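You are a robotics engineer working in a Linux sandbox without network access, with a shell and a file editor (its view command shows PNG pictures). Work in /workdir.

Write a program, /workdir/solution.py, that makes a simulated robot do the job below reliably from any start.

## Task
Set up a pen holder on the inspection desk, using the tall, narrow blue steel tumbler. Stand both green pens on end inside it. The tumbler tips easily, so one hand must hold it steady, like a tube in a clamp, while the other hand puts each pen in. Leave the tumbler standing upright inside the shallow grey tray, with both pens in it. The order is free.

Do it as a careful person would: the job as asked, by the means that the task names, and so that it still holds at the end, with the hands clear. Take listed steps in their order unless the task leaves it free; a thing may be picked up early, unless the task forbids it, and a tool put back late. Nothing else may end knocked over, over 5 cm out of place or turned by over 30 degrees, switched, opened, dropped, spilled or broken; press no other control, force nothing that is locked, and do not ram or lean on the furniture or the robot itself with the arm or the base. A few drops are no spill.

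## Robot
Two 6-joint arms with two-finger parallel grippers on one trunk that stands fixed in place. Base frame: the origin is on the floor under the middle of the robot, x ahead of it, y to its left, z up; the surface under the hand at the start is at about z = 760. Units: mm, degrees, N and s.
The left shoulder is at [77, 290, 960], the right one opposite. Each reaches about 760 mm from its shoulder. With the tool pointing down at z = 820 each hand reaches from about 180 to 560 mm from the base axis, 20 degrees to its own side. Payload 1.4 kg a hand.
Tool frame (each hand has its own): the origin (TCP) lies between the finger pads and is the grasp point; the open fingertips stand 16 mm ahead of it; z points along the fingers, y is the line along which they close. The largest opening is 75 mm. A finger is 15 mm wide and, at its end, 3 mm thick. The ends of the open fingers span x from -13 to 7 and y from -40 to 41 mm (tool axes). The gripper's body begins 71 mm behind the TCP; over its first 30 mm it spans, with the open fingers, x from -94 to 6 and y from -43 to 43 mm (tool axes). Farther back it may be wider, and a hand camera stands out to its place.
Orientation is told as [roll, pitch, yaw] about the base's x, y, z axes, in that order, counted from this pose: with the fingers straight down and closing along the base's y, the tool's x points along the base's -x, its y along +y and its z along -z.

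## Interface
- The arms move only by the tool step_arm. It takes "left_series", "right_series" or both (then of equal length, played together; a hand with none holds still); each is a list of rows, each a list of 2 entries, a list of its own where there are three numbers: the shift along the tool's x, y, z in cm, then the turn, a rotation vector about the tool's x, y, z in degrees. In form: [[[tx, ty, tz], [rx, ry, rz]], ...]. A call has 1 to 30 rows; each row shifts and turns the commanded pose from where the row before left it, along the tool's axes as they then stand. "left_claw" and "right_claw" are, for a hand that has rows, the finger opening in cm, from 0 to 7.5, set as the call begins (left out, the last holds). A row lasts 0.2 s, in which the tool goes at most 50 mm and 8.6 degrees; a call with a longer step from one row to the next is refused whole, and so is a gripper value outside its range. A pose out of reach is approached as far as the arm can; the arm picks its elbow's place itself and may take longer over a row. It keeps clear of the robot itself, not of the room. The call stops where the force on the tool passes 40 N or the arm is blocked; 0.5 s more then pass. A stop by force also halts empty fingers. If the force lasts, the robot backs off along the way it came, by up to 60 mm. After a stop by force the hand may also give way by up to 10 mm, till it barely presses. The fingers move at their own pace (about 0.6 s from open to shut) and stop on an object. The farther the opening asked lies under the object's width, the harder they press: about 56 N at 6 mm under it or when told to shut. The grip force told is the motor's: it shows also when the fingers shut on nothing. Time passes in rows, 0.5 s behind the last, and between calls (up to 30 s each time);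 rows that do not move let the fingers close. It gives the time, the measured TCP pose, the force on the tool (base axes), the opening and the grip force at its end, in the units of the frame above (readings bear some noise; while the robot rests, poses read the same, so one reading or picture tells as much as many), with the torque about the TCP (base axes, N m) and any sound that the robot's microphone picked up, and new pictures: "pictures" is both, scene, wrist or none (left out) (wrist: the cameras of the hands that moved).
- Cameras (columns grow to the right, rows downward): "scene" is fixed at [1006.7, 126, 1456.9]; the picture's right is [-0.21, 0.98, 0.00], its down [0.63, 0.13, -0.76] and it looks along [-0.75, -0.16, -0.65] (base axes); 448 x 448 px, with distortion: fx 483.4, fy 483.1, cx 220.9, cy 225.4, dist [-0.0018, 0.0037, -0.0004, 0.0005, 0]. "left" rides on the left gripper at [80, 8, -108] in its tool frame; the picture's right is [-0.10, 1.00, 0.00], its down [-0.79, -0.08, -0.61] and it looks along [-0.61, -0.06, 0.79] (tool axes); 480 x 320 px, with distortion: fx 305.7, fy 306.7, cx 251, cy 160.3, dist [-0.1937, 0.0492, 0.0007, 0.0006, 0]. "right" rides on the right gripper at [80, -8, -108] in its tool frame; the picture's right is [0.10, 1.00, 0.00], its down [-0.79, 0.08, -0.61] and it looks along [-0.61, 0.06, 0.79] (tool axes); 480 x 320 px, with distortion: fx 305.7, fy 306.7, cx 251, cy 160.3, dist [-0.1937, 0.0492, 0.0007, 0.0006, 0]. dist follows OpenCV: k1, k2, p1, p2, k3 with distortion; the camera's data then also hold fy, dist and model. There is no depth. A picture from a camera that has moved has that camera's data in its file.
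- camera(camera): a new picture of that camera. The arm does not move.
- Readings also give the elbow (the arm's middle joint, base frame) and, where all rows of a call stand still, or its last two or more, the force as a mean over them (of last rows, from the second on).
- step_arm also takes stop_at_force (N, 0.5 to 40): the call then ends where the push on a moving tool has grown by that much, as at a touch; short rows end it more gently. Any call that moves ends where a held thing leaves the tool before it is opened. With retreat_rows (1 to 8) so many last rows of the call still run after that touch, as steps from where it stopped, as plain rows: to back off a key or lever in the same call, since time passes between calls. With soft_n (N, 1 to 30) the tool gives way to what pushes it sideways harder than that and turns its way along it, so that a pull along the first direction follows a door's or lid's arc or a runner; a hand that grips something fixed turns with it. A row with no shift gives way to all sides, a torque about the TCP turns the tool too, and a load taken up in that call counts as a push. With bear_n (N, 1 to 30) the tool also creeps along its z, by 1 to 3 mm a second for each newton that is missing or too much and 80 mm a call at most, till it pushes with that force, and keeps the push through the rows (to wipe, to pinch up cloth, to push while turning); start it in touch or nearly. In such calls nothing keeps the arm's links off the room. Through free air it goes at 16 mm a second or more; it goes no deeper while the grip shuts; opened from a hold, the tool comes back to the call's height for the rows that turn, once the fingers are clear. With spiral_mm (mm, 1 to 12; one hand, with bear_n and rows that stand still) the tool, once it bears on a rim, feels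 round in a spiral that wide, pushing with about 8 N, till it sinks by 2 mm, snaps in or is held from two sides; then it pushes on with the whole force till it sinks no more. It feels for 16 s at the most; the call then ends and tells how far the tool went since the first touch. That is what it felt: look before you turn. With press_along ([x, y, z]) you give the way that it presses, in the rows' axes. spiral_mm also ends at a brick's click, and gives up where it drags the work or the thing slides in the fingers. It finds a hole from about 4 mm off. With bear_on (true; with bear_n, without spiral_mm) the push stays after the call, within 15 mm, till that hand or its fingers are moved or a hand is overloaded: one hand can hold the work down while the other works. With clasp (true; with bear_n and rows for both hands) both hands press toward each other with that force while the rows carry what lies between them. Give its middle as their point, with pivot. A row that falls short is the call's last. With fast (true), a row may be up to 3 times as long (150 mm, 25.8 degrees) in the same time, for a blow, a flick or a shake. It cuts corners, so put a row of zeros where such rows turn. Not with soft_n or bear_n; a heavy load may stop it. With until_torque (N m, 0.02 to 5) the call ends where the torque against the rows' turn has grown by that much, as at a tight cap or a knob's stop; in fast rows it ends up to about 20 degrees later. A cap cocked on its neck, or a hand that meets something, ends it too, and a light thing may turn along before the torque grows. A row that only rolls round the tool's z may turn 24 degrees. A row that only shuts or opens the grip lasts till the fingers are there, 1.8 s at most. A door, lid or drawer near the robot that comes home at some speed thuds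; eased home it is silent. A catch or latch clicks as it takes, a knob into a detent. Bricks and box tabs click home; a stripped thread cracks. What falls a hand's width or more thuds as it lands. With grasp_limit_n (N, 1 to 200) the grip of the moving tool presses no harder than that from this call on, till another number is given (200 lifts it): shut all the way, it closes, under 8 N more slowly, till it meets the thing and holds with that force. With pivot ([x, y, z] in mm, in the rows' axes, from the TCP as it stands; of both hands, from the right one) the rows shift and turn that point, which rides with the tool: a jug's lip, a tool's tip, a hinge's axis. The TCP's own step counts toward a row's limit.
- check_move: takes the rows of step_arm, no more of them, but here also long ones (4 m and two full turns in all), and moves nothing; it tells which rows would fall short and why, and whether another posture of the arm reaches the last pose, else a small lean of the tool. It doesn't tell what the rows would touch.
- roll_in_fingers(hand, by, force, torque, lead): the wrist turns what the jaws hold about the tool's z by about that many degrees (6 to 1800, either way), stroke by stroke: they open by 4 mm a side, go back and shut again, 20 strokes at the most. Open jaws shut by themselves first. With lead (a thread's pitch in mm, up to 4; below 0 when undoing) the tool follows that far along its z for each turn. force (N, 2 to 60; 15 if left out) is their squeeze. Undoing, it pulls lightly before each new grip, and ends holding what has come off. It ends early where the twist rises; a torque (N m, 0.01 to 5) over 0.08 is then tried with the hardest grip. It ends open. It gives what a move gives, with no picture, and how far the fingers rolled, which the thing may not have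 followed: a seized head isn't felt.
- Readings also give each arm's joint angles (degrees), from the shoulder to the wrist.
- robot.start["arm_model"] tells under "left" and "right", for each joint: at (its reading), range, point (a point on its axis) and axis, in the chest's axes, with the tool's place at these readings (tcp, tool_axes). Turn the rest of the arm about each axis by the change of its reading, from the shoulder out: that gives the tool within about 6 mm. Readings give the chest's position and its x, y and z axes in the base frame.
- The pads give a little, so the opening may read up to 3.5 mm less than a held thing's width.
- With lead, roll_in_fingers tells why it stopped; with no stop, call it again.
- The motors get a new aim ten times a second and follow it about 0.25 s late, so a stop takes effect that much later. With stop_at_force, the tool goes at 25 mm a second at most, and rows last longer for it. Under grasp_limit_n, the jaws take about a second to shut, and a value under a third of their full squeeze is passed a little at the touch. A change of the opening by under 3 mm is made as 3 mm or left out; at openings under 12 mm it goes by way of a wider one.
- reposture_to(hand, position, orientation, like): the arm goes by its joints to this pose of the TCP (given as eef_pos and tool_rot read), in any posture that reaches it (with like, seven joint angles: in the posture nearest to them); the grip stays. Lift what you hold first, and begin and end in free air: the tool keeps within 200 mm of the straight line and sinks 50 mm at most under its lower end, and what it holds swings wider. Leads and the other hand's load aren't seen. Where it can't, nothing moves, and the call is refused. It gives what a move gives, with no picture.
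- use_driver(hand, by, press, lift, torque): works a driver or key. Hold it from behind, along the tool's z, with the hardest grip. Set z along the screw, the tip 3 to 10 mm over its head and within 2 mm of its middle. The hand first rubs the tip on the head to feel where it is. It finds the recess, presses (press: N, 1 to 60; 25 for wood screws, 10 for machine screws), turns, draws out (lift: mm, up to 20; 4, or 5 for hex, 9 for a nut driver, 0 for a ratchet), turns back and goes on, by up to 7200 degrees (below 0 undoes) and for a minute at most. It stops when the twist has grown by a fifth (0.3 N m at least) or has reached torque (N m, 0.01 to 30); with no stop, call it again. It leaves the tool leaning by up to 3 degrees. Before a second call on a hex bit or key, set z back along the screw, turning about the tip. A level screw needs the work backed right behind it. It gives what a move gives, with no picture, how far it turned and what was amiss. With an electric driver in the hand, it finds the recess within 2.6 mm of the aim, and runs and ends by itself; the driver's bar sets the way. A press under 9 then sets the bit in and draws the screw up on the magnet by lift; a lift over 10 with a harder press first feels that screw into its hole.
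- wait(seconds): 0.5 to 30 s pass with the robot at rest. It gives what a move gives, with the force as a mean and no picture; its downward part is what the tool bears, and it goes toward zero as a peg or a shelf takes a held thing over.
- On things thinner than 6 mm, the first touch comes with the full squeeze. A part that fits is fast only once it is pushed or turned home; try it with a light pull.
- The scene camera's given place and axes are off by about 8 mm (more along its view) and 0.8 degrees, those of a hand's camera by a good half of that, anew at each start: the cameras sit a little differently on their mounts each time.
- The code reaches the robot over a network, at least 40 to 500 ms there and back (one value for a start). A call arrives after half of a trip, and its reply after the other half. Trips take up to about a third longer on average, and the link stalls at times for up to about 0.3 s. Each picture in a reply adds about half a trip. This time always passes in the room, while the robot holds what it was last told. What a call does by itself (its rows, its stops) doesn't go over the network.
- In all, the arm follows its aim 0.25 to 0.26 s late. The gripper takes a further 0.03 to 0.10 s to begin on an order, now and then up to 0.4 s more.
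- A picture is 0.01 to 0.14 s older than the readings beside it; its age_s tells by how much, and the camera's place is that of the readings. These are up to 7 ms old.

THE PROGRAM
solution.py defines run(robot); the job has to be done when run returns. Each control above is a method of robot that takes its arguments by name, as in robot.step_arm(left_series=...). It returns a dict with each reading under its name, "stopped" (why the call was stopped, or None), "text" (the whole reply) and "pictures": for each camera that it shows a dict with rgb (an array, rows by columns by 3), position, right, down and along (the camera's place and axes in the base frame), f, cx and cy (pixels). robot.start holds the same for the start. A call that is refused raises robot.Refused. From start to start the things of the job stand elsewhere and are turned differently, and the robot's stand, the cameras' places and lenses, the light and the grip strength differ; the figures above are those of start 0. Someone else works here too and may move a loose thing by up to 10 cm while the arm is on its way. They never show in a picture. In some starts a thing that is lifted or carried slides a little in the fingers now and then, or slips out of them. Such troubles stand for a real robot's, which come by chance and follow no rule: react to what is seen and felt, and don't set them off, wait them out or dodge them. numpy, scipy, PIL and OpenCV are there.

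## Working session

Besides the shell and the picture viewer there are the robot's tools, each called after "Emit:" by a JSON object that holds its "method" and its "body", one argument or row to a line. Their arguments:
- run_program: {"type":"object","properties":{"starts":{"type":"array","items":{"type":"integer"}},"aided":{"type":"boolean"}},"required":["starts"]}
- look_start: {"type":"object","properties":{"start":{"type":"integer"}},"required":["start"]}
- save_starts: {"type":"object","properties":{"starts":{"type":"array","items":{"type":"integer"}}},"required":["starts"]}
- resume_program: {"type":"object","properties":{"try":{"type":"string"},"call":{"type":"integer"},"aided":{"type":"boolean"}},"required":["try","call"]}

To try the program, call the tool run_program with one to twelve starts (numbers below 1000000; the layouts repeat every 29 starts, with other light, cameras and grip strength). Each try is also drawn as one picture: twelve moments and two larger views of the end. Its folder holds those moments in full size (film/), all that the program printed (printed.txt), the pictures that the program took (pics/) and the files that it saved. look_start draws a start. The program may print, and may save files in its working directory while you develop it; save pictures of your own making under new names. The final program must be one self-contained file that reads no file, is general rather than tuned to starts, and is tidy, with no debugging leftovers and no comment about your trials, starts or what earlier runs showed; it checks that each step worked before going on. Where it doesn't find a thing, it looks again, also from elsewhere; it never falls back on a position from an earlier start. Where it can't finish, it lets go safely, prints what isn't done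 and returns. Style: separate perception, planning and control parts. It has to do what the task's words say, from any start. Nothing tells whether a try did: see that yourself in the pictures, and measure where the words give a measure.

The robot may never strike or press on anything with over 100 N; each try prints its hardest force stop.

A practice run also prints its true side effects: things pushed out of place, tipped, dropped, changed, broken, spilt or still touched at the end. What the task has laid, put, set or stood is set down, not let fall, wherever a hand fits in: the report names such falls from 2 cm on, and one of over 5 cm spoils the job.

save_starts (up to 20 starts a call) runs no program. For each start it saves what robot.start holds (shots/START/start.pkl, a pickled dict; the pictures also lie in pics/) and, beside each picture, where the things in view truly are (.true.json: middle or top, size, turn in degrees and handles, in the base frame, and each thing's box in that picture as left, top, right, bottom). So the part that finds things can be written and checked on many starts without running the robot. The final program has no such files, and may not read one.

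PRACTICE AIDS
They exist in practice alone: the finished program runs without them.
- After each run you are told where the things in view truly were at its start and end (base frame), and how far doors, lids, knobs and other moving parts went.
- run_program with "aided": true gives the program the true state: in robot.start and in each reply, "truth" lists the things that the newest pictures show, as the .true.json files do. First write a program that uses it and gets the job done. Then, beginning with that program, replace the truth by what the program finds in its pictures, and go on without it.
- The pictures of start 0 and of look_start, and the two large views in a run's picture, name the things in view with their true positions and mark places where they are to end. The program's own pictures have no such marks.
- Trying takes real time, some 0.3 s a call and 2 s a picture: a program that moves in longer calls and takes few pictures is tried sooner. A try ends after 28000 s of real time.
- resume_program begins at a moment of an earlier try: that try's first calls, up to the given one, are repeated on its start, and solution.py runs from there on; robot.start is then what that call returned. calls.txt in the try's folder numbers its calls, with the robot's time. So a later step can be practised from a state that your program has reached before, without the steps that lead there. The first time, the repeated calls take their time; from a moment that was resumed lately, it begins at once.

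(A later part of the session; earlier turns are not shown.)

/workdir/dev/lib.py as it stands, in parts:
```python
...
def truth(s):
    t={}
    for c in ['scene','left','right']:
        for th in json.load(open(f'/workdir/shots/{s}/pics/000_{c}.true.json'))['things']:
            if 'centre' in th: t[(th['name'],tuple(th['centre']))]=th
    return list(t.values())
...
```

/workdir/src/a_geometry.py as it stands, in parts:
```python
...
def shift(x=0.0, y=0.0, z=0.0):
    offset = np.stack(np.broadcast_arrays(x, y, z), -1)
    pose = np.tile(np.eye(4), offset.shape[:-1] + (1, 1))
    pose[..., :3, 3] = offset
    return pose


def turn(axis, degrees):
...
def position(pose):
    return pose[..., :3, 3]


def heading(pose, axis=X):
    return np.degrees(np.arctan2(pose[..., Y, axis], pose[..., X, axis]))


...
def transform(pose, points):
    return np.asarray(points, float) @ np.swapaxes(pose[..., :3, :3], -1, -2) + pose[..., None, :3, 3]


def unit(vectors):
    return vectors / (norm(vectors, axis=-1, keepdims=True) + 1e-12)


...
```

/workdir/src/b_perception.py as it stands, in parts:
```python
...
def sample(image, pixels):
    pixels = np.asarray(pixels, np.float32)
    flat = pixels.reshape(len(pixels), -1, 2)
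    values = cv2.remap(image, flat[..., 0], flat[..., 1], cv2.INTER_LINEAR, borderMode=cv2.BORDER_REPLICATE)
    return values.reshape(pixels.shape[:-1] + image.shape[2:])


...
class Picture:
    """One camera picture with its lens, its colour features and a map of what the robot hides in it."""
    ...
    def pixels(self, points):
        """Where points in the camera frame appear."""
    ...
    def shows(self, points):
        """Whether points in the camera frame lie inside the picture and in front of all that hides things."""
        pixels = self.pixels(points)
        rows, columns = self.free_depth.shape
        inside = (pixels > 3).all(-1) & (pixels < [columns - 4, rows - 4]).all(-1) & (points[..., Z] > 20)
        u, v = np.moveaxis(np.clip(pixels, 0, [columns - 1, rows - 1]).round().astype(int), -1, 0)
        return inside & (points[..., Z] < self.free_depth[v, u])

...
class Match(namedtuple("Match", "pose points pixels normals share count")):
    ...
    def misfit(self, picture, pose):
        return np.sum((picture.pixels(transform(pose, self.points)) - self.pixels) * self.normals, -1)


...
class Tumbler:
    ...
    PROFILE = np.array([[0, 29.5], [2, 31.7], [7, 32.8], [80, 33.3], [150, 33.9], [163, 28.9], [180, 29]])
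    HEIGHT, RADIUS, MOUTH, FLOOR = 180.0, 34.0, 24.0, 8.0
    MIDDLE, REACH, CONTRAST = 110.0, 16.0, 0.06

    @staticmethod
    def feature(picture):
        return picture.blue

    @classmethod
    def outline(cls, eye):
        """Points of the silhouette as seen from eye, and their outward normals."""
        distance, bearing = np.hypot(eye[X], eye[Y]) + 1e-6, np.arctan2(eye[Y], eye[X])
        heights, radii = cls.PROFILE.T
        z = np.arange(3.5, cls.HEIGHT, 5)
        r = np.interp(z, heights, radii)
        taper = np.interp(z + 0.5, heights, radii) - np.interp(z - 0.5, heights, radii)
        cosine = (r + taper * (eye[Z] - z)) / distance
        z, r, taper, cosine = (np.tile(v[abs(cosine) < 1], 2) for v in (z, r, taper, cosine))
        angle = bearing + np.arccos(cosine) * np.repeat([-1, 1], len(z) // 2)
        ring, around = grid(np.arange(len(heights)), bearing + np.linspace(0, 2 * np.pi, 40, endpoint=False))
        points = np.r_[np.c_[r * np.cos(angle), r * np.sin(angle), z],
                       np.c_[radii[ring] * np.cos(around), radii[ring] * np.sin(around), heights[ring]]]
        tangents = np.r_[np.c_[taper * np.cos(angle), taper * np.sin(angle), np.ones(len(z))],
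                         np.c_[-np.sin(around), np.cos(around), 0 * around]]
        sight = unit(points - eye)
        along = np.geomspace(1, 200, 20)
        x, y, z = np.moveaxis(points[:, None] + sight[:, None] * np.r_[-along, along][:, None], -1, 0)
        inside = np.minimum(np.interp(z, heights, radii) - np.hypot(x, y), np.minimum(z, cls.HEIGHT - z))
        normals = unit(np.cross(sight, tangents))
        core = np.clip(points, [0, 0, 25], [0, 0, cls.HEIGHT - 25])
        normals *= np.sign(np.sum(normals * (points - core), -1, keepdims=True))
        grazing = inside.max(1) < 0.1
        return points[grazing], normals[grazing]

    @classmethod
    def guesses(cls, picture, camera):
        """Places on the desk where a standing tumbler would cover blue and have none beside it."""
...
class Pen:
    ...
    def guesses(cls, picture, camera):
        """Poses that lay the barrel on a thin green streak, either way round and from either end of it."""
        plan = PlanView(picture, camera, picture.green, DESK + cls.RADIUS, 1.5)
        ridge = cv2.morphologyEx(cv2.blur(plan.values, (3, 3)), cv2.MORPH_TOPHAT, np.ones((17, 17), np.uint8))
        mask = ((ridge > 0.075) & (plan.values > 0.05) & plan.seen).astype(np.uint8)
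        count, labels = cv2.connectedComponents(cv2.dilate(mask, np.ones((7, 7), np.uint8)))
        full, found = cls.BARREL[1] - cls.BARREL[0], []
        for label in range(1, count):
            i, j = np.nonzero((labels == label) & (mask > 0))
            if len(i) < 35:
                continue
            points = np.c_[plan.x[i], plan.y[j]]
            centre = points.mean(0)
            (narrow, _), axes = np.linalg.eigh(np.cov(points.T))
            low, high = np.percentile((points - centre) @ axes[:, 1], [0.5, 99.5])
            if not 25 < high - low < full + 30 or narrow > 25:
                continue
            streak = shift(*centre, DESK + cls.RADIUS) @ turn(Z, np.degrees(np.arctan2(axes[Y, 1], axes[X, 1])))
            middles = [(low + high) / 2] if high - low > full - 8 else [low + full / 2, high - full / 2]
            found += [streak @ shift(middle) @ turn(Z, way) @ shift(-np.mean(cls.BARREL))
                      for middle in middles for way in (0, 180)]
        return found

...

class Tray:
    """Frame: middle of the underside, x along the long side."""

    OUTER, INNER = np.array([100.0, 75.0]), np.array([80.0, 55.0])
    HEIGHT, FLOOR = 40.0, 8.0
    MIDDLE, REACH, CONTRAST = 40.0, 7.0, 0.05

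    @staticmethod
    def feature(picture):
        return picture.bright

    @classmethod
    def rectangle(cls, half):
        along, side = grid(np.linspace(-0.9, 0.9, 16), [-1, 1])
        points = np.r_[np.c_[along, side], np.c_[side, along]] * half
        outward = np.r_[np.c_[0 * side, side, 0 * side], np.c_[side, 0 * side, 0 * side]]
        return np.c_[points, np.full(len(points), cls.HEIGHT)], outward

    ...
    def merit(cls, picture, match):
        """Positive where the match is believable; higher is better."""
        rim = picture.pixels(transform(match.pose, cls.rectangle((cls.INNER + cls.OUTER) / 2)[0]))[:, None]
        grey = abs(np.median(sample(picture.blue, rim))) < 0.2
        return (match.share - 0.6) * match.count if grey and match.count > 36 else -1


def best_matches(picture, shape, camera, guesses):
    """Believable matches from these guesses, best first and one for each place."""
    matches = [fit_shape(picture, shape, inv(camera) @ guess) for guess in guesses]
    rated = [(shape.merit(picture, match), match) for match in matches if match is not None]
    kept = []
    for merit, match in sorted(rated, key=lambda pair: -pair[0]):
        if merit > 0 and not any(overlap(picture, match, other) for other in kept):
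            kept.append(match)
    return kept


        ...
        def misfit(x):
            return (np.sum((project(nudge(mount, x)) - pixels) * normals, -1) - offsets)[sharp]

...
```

View /workdir/pics/m1.png

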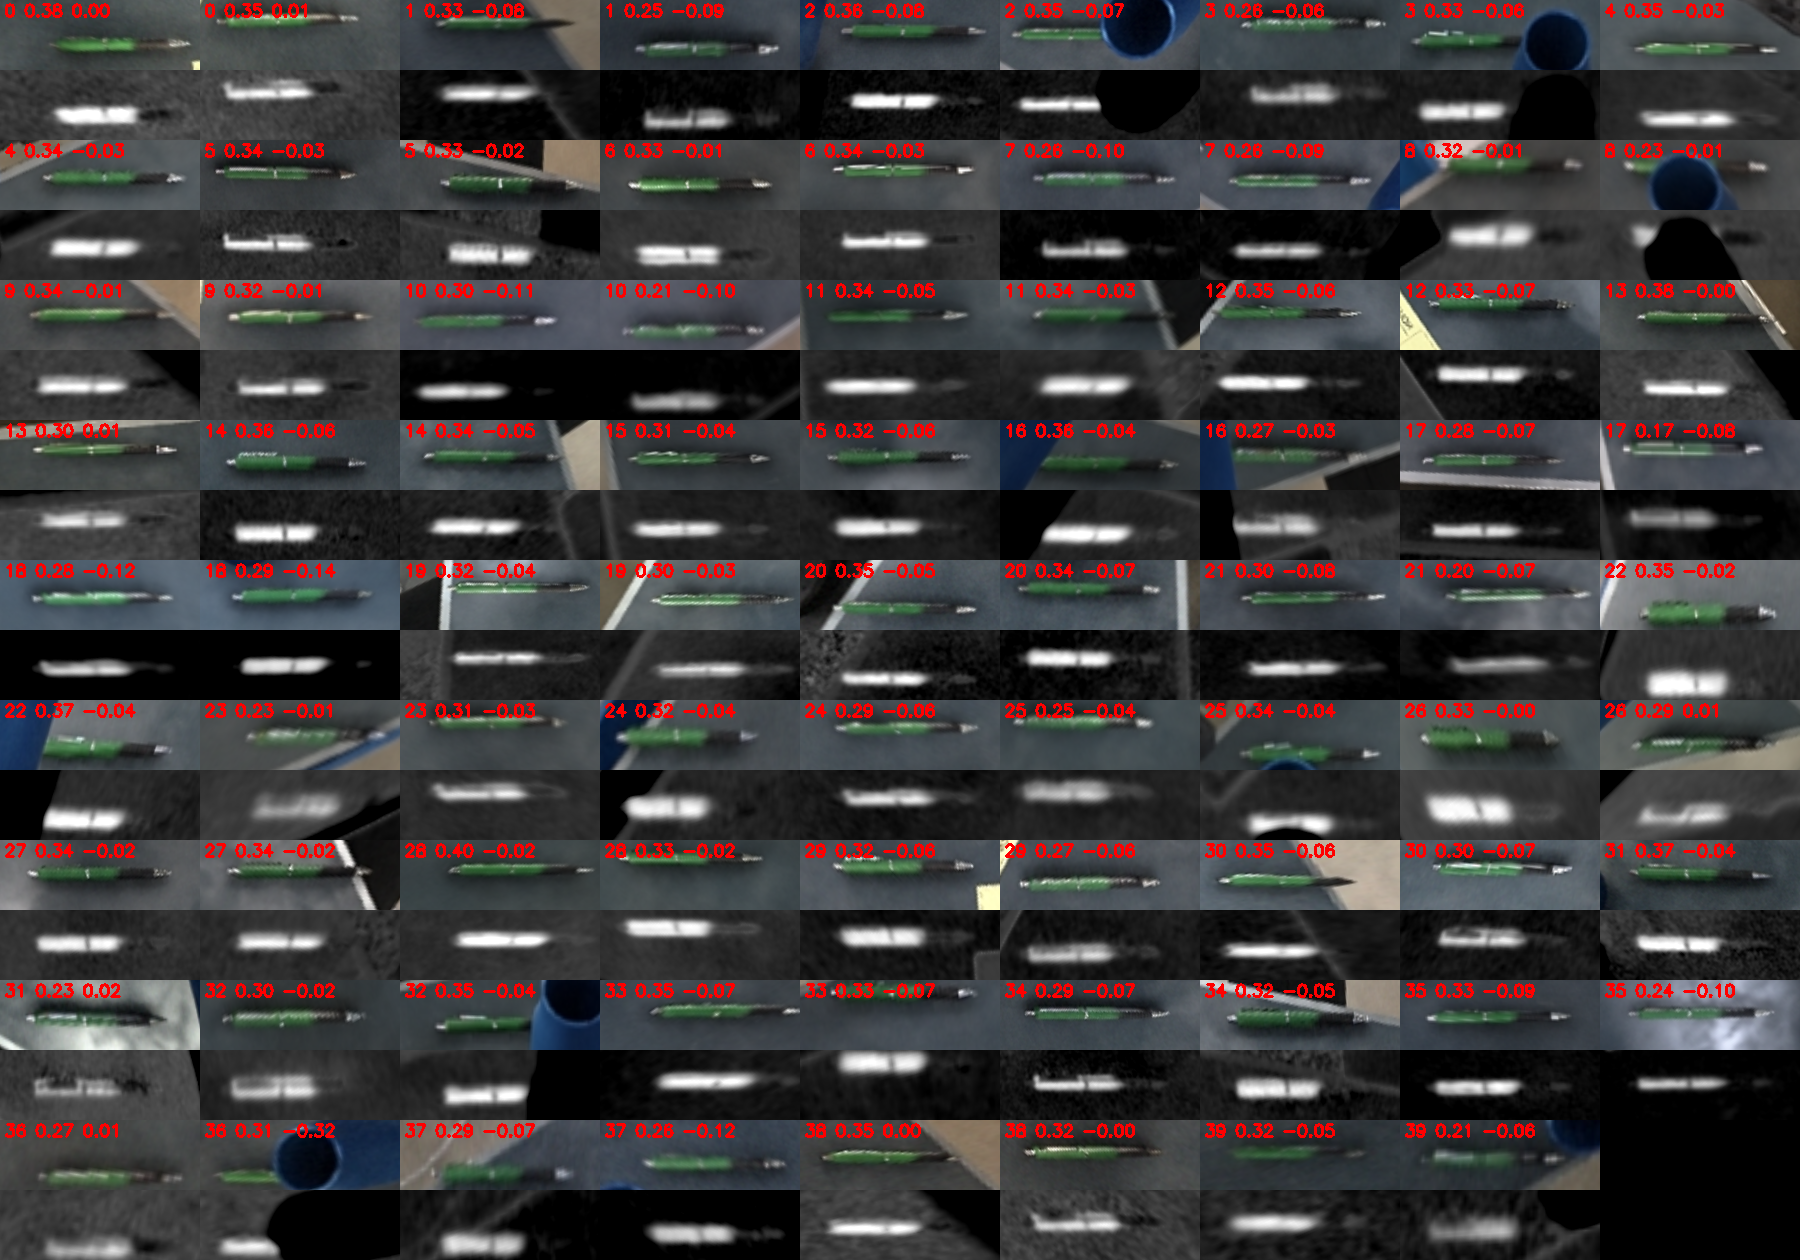

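```bash
cd /workdir/src; python3 - <<'E'
s=open('b_perception.py').read()
s=s.replace("or narrow > 25:","or narrow > 70:")
a=s.index("    @classmethod\n    def stripe");b=s.index("class Tray:")
s=s[:a]+'''    @classmethod
    def darkness(cls, picture, pose, span):
        """How much darker a stretch of the pen's axis is than what lies beside it; 0 where hidden."""
        across = unit(np.cross([1, 0, 0], position(inv(pose))))
        axis = np.outer(np.linspace(*span, 12), [1, 0, 0])
        points = transform(pose, axis[:, None] + np.outer([-13, -3.5, -1.2, 1.2, 3.5, 13], across))
        values = sample(picture.bright, picture.pixels(points))
        dark = values[:, ::5].min(1) - values[:, 1:5].min(1)
        return np.where(picture.shows(points)[:, 1:5].all(1), np.clip(dark, 0, 0.4), 0).mean()

    @classmethod
    def merit(cls, picture, match):
        """Positive where the match is believable; highest with the dark grip at the right end."""
        if match.share < 0.6 or match.count < 10:
            return -1
        grip = cls.darkness(picture, match.pose, cls.GRIP)
        beyond = cls.darkness(picture, match.pose, (-cls.HALF - 22, -cls.HALF - 4))
        return match.share + match.count / 36 + 2 * (grip - beyond)


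'''+s[b:]
a=s.index("        rim = picture.pixels(transform(match.pose, cls.rectangle((cls");b=s.index("def best_matches")
s=s[:a]+'''        if match.count < 30:
            return -1
        rim = cls.rectangle((cls.INNER + cls.OUTER) / 2)[0]
        inside = np.r_[cls.rectangle(0.3 * cls.INNER)[0], cls.rectangle(0.7 * cls.INNER)[0]]
        colours = []
        for points in (transform(match.pose, rim), transform(match.pose, inside)):
            seen = picture.shows(points)
            if seen.sum() < 20:
                return -1
            colours.append(2 * np.log(sample(picture.colour, picture.pixels(points[seen])[:, None])[:, 0]))
        paint = np.median(colours[0], 0)
        offsets = [colour - paint for colour in colours]
        even = np.mean((np.ptp(offsets[0], axis=1) < 0.08) & (abs(offsets[0].mean(1)) < 0.35))
        same = np.mean((np.ptp(offsets[1], axis=1) < 0.1) & (abs(offsets[1].mean(1) + 0.3) < 0.6))
        return (min(match.share, even, same) - 0.6) * match.count if np.ptp(paint) < 0.3 else -1


'''+s[b:]
open('b_perception.py','w').write(s)
E
cd ../dev; cat > p3.py <<'E'
exec(open('/workdir/dev/lib.py').read())
from scipy.optimize import least_squares
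A=[]
for s in range(40):
    d=pickle.load(open(f'/workdir/shots/{s}/start.pkl','rb'));pic=Picture(d['pictures']['scene']);C=pic.pose
    t=[t for t in truth(s) if 'tray' in t['name']][0]
    ms=[m for m in best_matches(pic,Tray,C,Tray.guesses(pic,C)) if norm((C@m.pose)[:2,3]-t['centre'][:2])<50 and m.count>54]
    if not ms: continue
    m=ms[0];P=C@m.pose
    f=lambda x:m._replace(points=m.points*[x[3],x[4],1]).misfit(pic,inv(C)@shift(x[0],x[1],760)@turn(Z,x[2]))
    r=least_squares(f,[P[0,3],P[1,3],heading(P),1,1]);A.append(r.x[3:]*Tray.INNER)
print(np.mean(A,0),np.std(A,0),len(A))
E
python3 p3.py
```

```text
[82.4 57.4] [1.4 1.4] 29
```

```bash
cd /workdir/src; sed -i 's/np.array(\[100.0, 75.0\]), np.array(\[80.0, 55.0\])/np.array([100.0, 75.0]), np.array([82.5, 57.5])/' b_perception.py; cd ../dev; python3 p1.py scene; python3 p1.py left; python3 p1.py right
```

```text
0 Tum 26mm 0d q1.00/122 | Pen 16mm -3d q1.00/36 | Pen 22mm 1d q1.00/36 | Tra 16mm 1d q0.86/55
1 Tum 12mm 0d q1.00/125 | Pen 11mm 1d q1.00/36 | Pen 16mm -2d q1.00/36 | Tra 11mm -0d q0.92/59
2 Tum 13mm 0d q1.00/114 | Pen 13mm -1d q1.00/36 | Pen 56mm 180d q1.00/31 !!! | Tra 14mm 1d q1.00/64
3 Tum 15mm 0d q0.98/114 | Pen 20mm -2d q1.00/36 | Pen 19mm 0d q1.00/36 | Tra 19mm -0d q0.91/58
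4 Tum 16mm 0d q0.94/103 | Tum 252mm 0d q0.63/72 !!! | Pen 12mm 1d q1.00/36 | Pen 13mm -1d q1.00/36 | Tra 13mm 0d q1.00/63
5 Tum 13mm 0d q0.93/114 | Pen 17mm 2d q0.97/35 | Pen 18mm -1d q1.00/36 | Tra 18mm 0d q1.00/52
6 Tum 19mm 0d q1.00/120 | Pen 10mm -0d q1.00/36 | Pen 5mm 1d q1.00/36 | Tra 9mm -0d q1.00/64
7 Tum 3mm 0d q0.96/113 | Pen 3mm -0d q1.00/36 | Pen 10mm -1d q1.00/36 | Tra 3mm -0d q1.00/64
8 Tum 23mm 0d q0.97/117 | Tum 126mm 0d q0.62/71 !!! | Pen 13mm -1d q1.00/36 | Tra 6mm 1d q1.00/64
9 Tum 3mm 0d q1.00/116 | Pen 3mm -2d q1.00/36 | Pen 3mm 0d q1.00/36 | Tra 8mm -0d q0.95/61
10 Tum 17mm 0d q1.00/114 | Pen 16mm -1d q1.00/36 | Pen 15mm -1d q1.00/36 | Tra 14mm -0d q0.98/63
11 Tum 10mm 0d q0.95/119 | Pen 7mm 1d q1.00/36 | Pen 6mm -2d q1.00/36 | Tra 3mm 0d q0.95/61
12 Tum 2mm 0d q0.99/121 | Pen 4mm 1d q1.00/36 | Pen 13mm -0d q1.00/36 | Tra 2mm -0d q0.80/51
13 Tum 6mm 0d q0.97/118 | Pen 5mm 1d q1.00/36 | Pen 7mm -0d q1.00/36 | Tra 16mm 1d q0.95/57
14 Tum 6mm 0d q0.98/122 | Pen 5mm 1d q0.97/35 | Pen 5mm 1d q1.00/36 | Tra 2mm -0d q0.73/47
15 Tum 2mm 0d q1.00/118 | Pen 4mm 1d q1.00/36 | Pen 3mm -0d q1.00/36 | Tra 11mm -0d q0.77/49
16 Tum 10mm 0d q0.99/121 | Pen 12mm -1d q1.00/31 | Pen 5mm -1d q1.00/32 | Tra 20mm 2d q0.91/58
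17 Tum 6mm 0d q0.94/116 | Pen 12mm -0d q1.00/36 | Pen 14mm 1d q1.00/36
18 Tum 8mm 0d q0.97/117 | Pen 2mm -1d q1.00/36 | Pen 2mm -3d q1.00/36 | Tra 6mm -1d q0.97/62
19 Tum 24mm 0d q0.96/117 | Pen 13mm 1d q1.00/36 | Pen 22mm -1d q1.00/36
20 Tum 14mm 0d q1.00/116 | Pen 13mm 1d q1.00/36 | Pen 13mm -1d q1.00/36 | Tra 10mm 0d q0.88/51
21 Tum 7mm 0d q1.00/122 | Pen 13mm -4d q1.00/36 | Pen 4mm -2d q1.00/36
22 Tum 11mm 0d q1.00/124 | Pen 10mm 1d q0.97/35 | Pen 5mm 0d q0.93/27 | Tra 8mm 1d q0.98/63
23 Tum 16mm 0d q0.97/118 | Pen 13mm -1d q1.00/36 | Pen 18mm -0d q0.92/33 | Tra 30mm -0d q0.95/61
24 Tum 16mm 0d q1.00/120 | Pen 10mm -1d q1.00/36 | Pen 23mm 0d q0.86/31 | Tra 7mm -1d q1.00/56
25 Tum 11mm 0d q0.97/112 | Pen 14mm 2d q1.00/26 | Pen 59mm 180d q1.00/36 !!! | Tra 12mm 1d q1.00/64
26 Tum 10mm 0d q1.00/124 | Pen 11mm 2d q1.00/36 | Pen 11mm 0d q0.94/34 | Tra 14mm -0d q0.97/62
27 Tum 8mm 0d q0.97/118 | Pen 2mm -1d q1.00/36 | Pen 13mm -1d q1.00/36 | Tra 7mm 0d q0.82/40
28 Tum 20mm 0d q0.97/114 | Pen 18mm -0d q1.00/36 | Pen 26mm 1d q1.00/36 | Tra 20mm -0d q0.97/62
29 Tum 17mm 0d q1.00/120 | Pen 9mm 1d q1.00/36 | Pen 15mm -2d q1.00/36 | Tra 15mm 0d q1.00/64 | Tra 49mm -88d q0.66/42 !!!
30 Tum 6mm 0d q0.99/119 | Pen 12mm 1d q1.00/36 | Pen 7mm 1d q0.97/35 | Tra 7mm 0d q0.94/60
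31 Tum 3mm 0d q0.99/119 | Pen 3mm 2d q0.97/35 | Pen 5mm 0d q0.97/35
32 Tum 11mm 0d q0.94/109 | Pen 6mm -3d q1.00/36 | Pen 34mm 179d q1.00/32 !!! | Tra 11mm 0d q0.97/62
33 Tum 6mm 0d q1.00/118 | Pen 36mm 0d q1.00/36 | Pen 9mm 2d q1.00/36 | Tra 6mm 0d q0.97/62
34 Tum 15mm 0d q0.93/113 | Pen 12mm -3d q1.00/36 | Pen 43mm 179d q0.97/35 !!!
35 Tum 7mm 0d q1.00/120 | Pen 9mm -2d q1.00/36 | Pen 2mm -1d q1.00/36 | Tra 13mm -1d q0.98/63
36 Tum 32mm 0d q0.97/116 | Pen 23mm 1d q1.00/36 | Pen 72mm -179d q1.00/21 !!! | Tra 48mm -2d q0.98/63 !!!
37 Tum 3mm 0d q0.96/113 | Pen 6mm -1d q0.97/35 | Pen 19mm -2d q1.00/36 | Tra 9mm 1d q0.89/57
38 Tum 4mm 0d q0.97/119 | Pen 15mm 0d q1.00/36 | Pen 2mm -1d q1.00/36 | Tra 8mm 0d q0.97/62
39 Tum 5mm 0d q0.95/112 | Pen 4mm -2d q1.00/36 | Pen 6mm -1d q1.00/36 | Tra 11mm 0d q0.98/63
{<class '__main__.Tumbler'>: 3.5150978565216064, <class '__main__.Pen'>: 3.3174612522125244, <class '__main__.Tray'>: 13.683962106704712}
0 Tum 13mm 0d q0.98/93 | Pen 31mm -5d q1.00/25 | Tra 4mm -1d q1.00/50
1 Tum 12mm 0d q1.00/120 | Tra 26mm -1d q0.95/36
2 Pen 19mm 1d q1.00/36 | Pen 25mm 4d q1.00/19 | Tra 14mm 0d q1.00/46
3 Pen 44mm 10d q1.00/16 | Tra 12mm 7d q1.00/43
4 Tum 13mm 0d q0.96/115 | Pen 14mm 2d q1.00/36 | Pen 61mm -175d q1.00/27 !!! | Tra 17mm 3d q1.00/42
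5 Tum 12mm 0d q1.00/88 | Pen 13mm 4d q1.00/36 | Pen 12mm 0d q0.97/35 | Tra 11mm 2d q0.94/45
6 Tra 39mm -1d q0.71/41
7 Tum 21mm 0d q1.00/42 | Pen 33mm -4d q1.00/36 | Pen 63mm -4d q1.00/17 !!! | Tra 12mm -6d q1.00/47
8 Tum 30mm 0d q1.00/52 | Pen 54mm -5d q1.00/28 !!! | Tra 29mm 1d q1.00/49
9 Tum 32mm 0d q0.99/80 | Pen 48mm -1d q1.00/13 !!! | Pen 92mm 179d q1.00/21 !!!
10 Tra 18mm -0d q1.00/58
11 Tum 7mm 0d q0.99/119 | Pen 12mm -0d q0.97/35 | Tra 8mm -0d q1.00/56 | Tra 46mm 81d q0.64/38 !!!
12 Tum 24mm 0d q0.99/107 | Pen 23mm -2d q1.00/36 | Pen 48mm -1d q1.00/18 !!! | Tra 32mm -2d q0.93/55
13 Pen 9mm -5d q1.00/31 | Pen 31mm -1d q1.00/36
14 Tum 13mm 0d q0.99/99 | Pen 13mm -1d q0.94/34 | Pen 17mm -179d q0.97/29 !!! | Tra 16mm 0d q1.00/41
15 Tra 9mm 1d q0.94/30
16 Pen 8mm 2d q1.00/36 | Pen 36mm 179d q1.00/36 !!! | Pen 150mm 162d q0.67/24 !!!
17 Tum 13mm 0d q1.00/45 | Pen 20mm 3d q1.00/36 | Tra 14mm 2d q1.00/47
18 Pen 10mm 1d q1.00/36 | Tra 9mm -1d q0.96/46
19 Pen 20mm 3d q1.00/36 | Tra 8mm 4d q0.96/53
20 Pen 25mm -4d q0.78/28 | Tra 9mm -5d q1.00/42
21 Pen 95mm 0d q0.97/35 !!!
22 Tum 21mm 0d q0.98/58 | Pen 21mm -2d q1.00/36 | Pen 15mm -3d q1.00/36 | Tra 29mm -3d q1.00/47
23 Tum 22mm 0d q1.00/64 | Pen 44mm -4d q0.78/25 | Tra 3mm -4d q1.00/37
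24 Tum 10mm 0d q1.00/83
25 Pen 18mm -2d q1.00/36 | Pen 37mm 178d q1.00/35 !!! | Tra 4mm -1d q1.00/42
26 Pen 19mm 5d q1.00/36 | Pen 30mm 5d q0.97/35 | Tra 12mm 4d q1.00/54
27 Tum 31mm 0d q0.99/68 | Tra 20mm 3d q1.00/44
28 Tum 11mm 0d q0.92/44 | Pen 17mm -1d q1.00/36 | Pen 53mm -177d q0.94/17 !!! | Tra 6mm -0d q1.00/55
29 Tum 10mm 0d q1.00/95 | Pen 12mm -1d q1.00/36 | Tra 4mm -1d q0.97/37
30 Tum 10mm 0d q0.99/119 | Tra 22mm -1d q0.97/37
31 Tum 19mm 0d q1.00/37 | Pen 18mm 2d q1.00/36 | Tra 15mm -1d q1.00/48
32 Pen 103mm 11d q0.85/22 !!! | Tra 19mm 7d q0.85/39
33 Tum 11mm 0d q1.00/101 | Pen 31mm -177d q1.00/20 !!! | Tra 9mm 3d q1.00/41
34 Tum 10mm 0d q1.00/94 | Pen 13mm 3d q0.97/35 | Pen 10mm 0d q0.97/35 | Tra 11mm 2d q1.00/50 | Tra 67mm -89d q0.63/37 !!!
35 Tum 11mm 0d q0.98/104 | Pen 38mm -14d q1.00/14 !!! | Pen 37mm 179d q1.00/17 !!! | Tra 2mm -3d q1.00/49
36 
37 Pen 31mm 2d q1.00/36
38 Tum 36mm 0d q1.00/95 | Pen 54mm -3d q1.00/14 !!! | Pen 92mm -180d q0.97/30 !!! | Tra 34mm 0d q1.00/51
39 Pen 28mm 8d q1.00/11 | Tra 19mm -0d q1.00/46
{<class '__main__.Tumbler'>: 3.3780508041381836, <class '__main__.Pen'>: 3.1785879135131836, <class '__main__.Tray'>: 13.27078914642334}
0 Tum 23mm 0d q1.00/97 | Pen 20mm -2d q1.00/36 | Pen 25mm -3d q1.00/25
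1 Tum 8mm 0d q1.00/72 | Pen 9mm -4d q1.00/36 | Pen 19mm -2d q0.94/34
2 Pen 22mm 1d q1.00/36 | Pen 29mm -180d q1.00/32 !!!
3 Tum 13mm 0d q1.00/50 | Pen 22mm -2d q1.00/36 | Pen 13mm -6d q1.00/23
4 Tum 17mm 0d q1.00/47 | Pen 19mm -5d q1.00/36 | Pen 18mm -3d q1.00/28
5 Pen 19mm -0d q0.94/34 | Pen 27mm -0d q1.00/20
6 Tum 4mm 0d q1.00/96 | Pen 2mm 2d q1.00/36 | Pen 18mm 0d q1.00/36
7 Pen 11mm -0d q1.00/36 | Pen 11mm -0d q1.00/36 | Tra 21mm 2d q0.90/45
8 Tum 10mm 0d q1.00/62 | Pen 3mm 1d q1.00/36 | Pen 12mm -1d q1.00/36
9 Pen 15mm -1d q1.00/36 | Pen 15mm -4d q1.00/30
10 Tum 5mm 0d q0.98/91 | Pen 4mm -2d q1.00/36 | Pen 10mm -1d q1.00/26
11 Tum 6mm 0d q1.00/65 | Pen 2mm 0d q1.00/36 | Pen 10mm -2d q1.00/36
12 Tum 13mm 0d q1.00/84 | Pen 13mm -2d q1.00/36 | Pen 17mm -2d q1.00/36
13 Tum 19mm 0d q1.00/61 | Pen 12mm 0d q0.97/35 | Pen 9mm -2d q0.97/35
14 Tum 14mm 0d q1.00/110 | Pen 9mm 2d q1.00/36 | Pen 10mm -1d q1.00/36
15 Tum 7mm 0d q0.97/63 | Pen 12mm 1d q0.97/35 | Pen 15mm 1d q1.00/22
16 Tum 10mm 0d q1.00/67 | Pen 10mm -2d q1.00/36 | Pen 7mm -1d q1.00/36
17 Pen 10mm 0d q1.00/32 | Pen 13mm -0d q1.00/36
18 Tum 13mm 0d q1.00/50 | Pen 13mm -2d q1.00/36 | Pen 13mm -5d q1.00/28 | Tra 74mm -87d q0.79/30 !!!
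19 Pen 12mm -2d q0.94/34 | Pen 14mm -1d q1.00/36 | Tra 219mm 12d q0.67/31 !!!
20 Pen 3mm -0d q1.00/36 | Pen 45mm 179d q1.00/25 !!!
21 
22 Pen 10mm -5d q1.00/36 | Pen 60mm -178d q1.00/13 !!!
23 Tum 3mm 0d q1.00/68 | Pen 4mm 0d q1.00/36 | Pen 7mm -2d q1.00/36
24 Tum 17mm 0d q0.97/104 | Pen 23mm 3d q1.00/36 | Pen 47mm -178d q1.00/32 !!!
25 Tum 32mm 0d q1.00/58 | Pen 27mm 1d q0.97/35
26 Tum 12mm 0d q1.00/61 | Pen 10mm 3d q1.00/36 | Pen 13mm 0d q1.00/36
27 Tum 24mm 0d q1.00/50 | Pen 18mm -2d q1.00/36 | Pen 23mm -180d q1.00/30 !!!
28 Pen 24mm -3d q0.97/35 | Pen 24mm -7d q0.88/22
29 Tum 19mm 0d q1.00/50 | Pen 19mm -3d q1.00/36 | Pen 21mm -3d q1.00/36
30 Tum 7mm 0d q1.00/82 | Pen 9mm -3d q1.00/36 | Pen 42mm 177d q1.00/23 !!!
31 Pen 6mm 1d q1.00/36 | Pen 34mm 180d q1.00/32 !!!
32 Pen 19mm -5d q0.89/32 | Pen 28mm 179d q1.00/10 !!!
33 Tum 14mm 0d q1.00/58 | Pen 20mm -5d q0.94/34 | Pen 19mm -3d q0.97/35
34 Pen 20mm -1d q1.00/36 | Pen 25mm 2d q1.00/17 | Tra 76mm 88d q0.70/31 !!!
35 Tum 3mm 0d q1.00/57 | Pen 43mm -179d q1.00/28 !!! | Pen 51mm -180d q1.00/30 !!!
36 Pen 9mm 1d q1.00/36 | Pen 8mm -0d q1.00/36
37 Pen 4mm -0d q0.97/35 | Pen 9mm -1d q1.00/36
38 Tum 11mm 0d q1.00/62 | Pen 12mm -0d q1.00/36 | Pen 15mm -2d q1.00/36
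39 Pen 6mm -2d q1.00/36 | Pen 13mm -1d q1.00/36
{<class '__main__.Tumbler'>: 3.358414649963379, <class '__main__.Pen'>: 3.5886893272399902, <class '__main__.Tray'>: 12.68575406074524}
```

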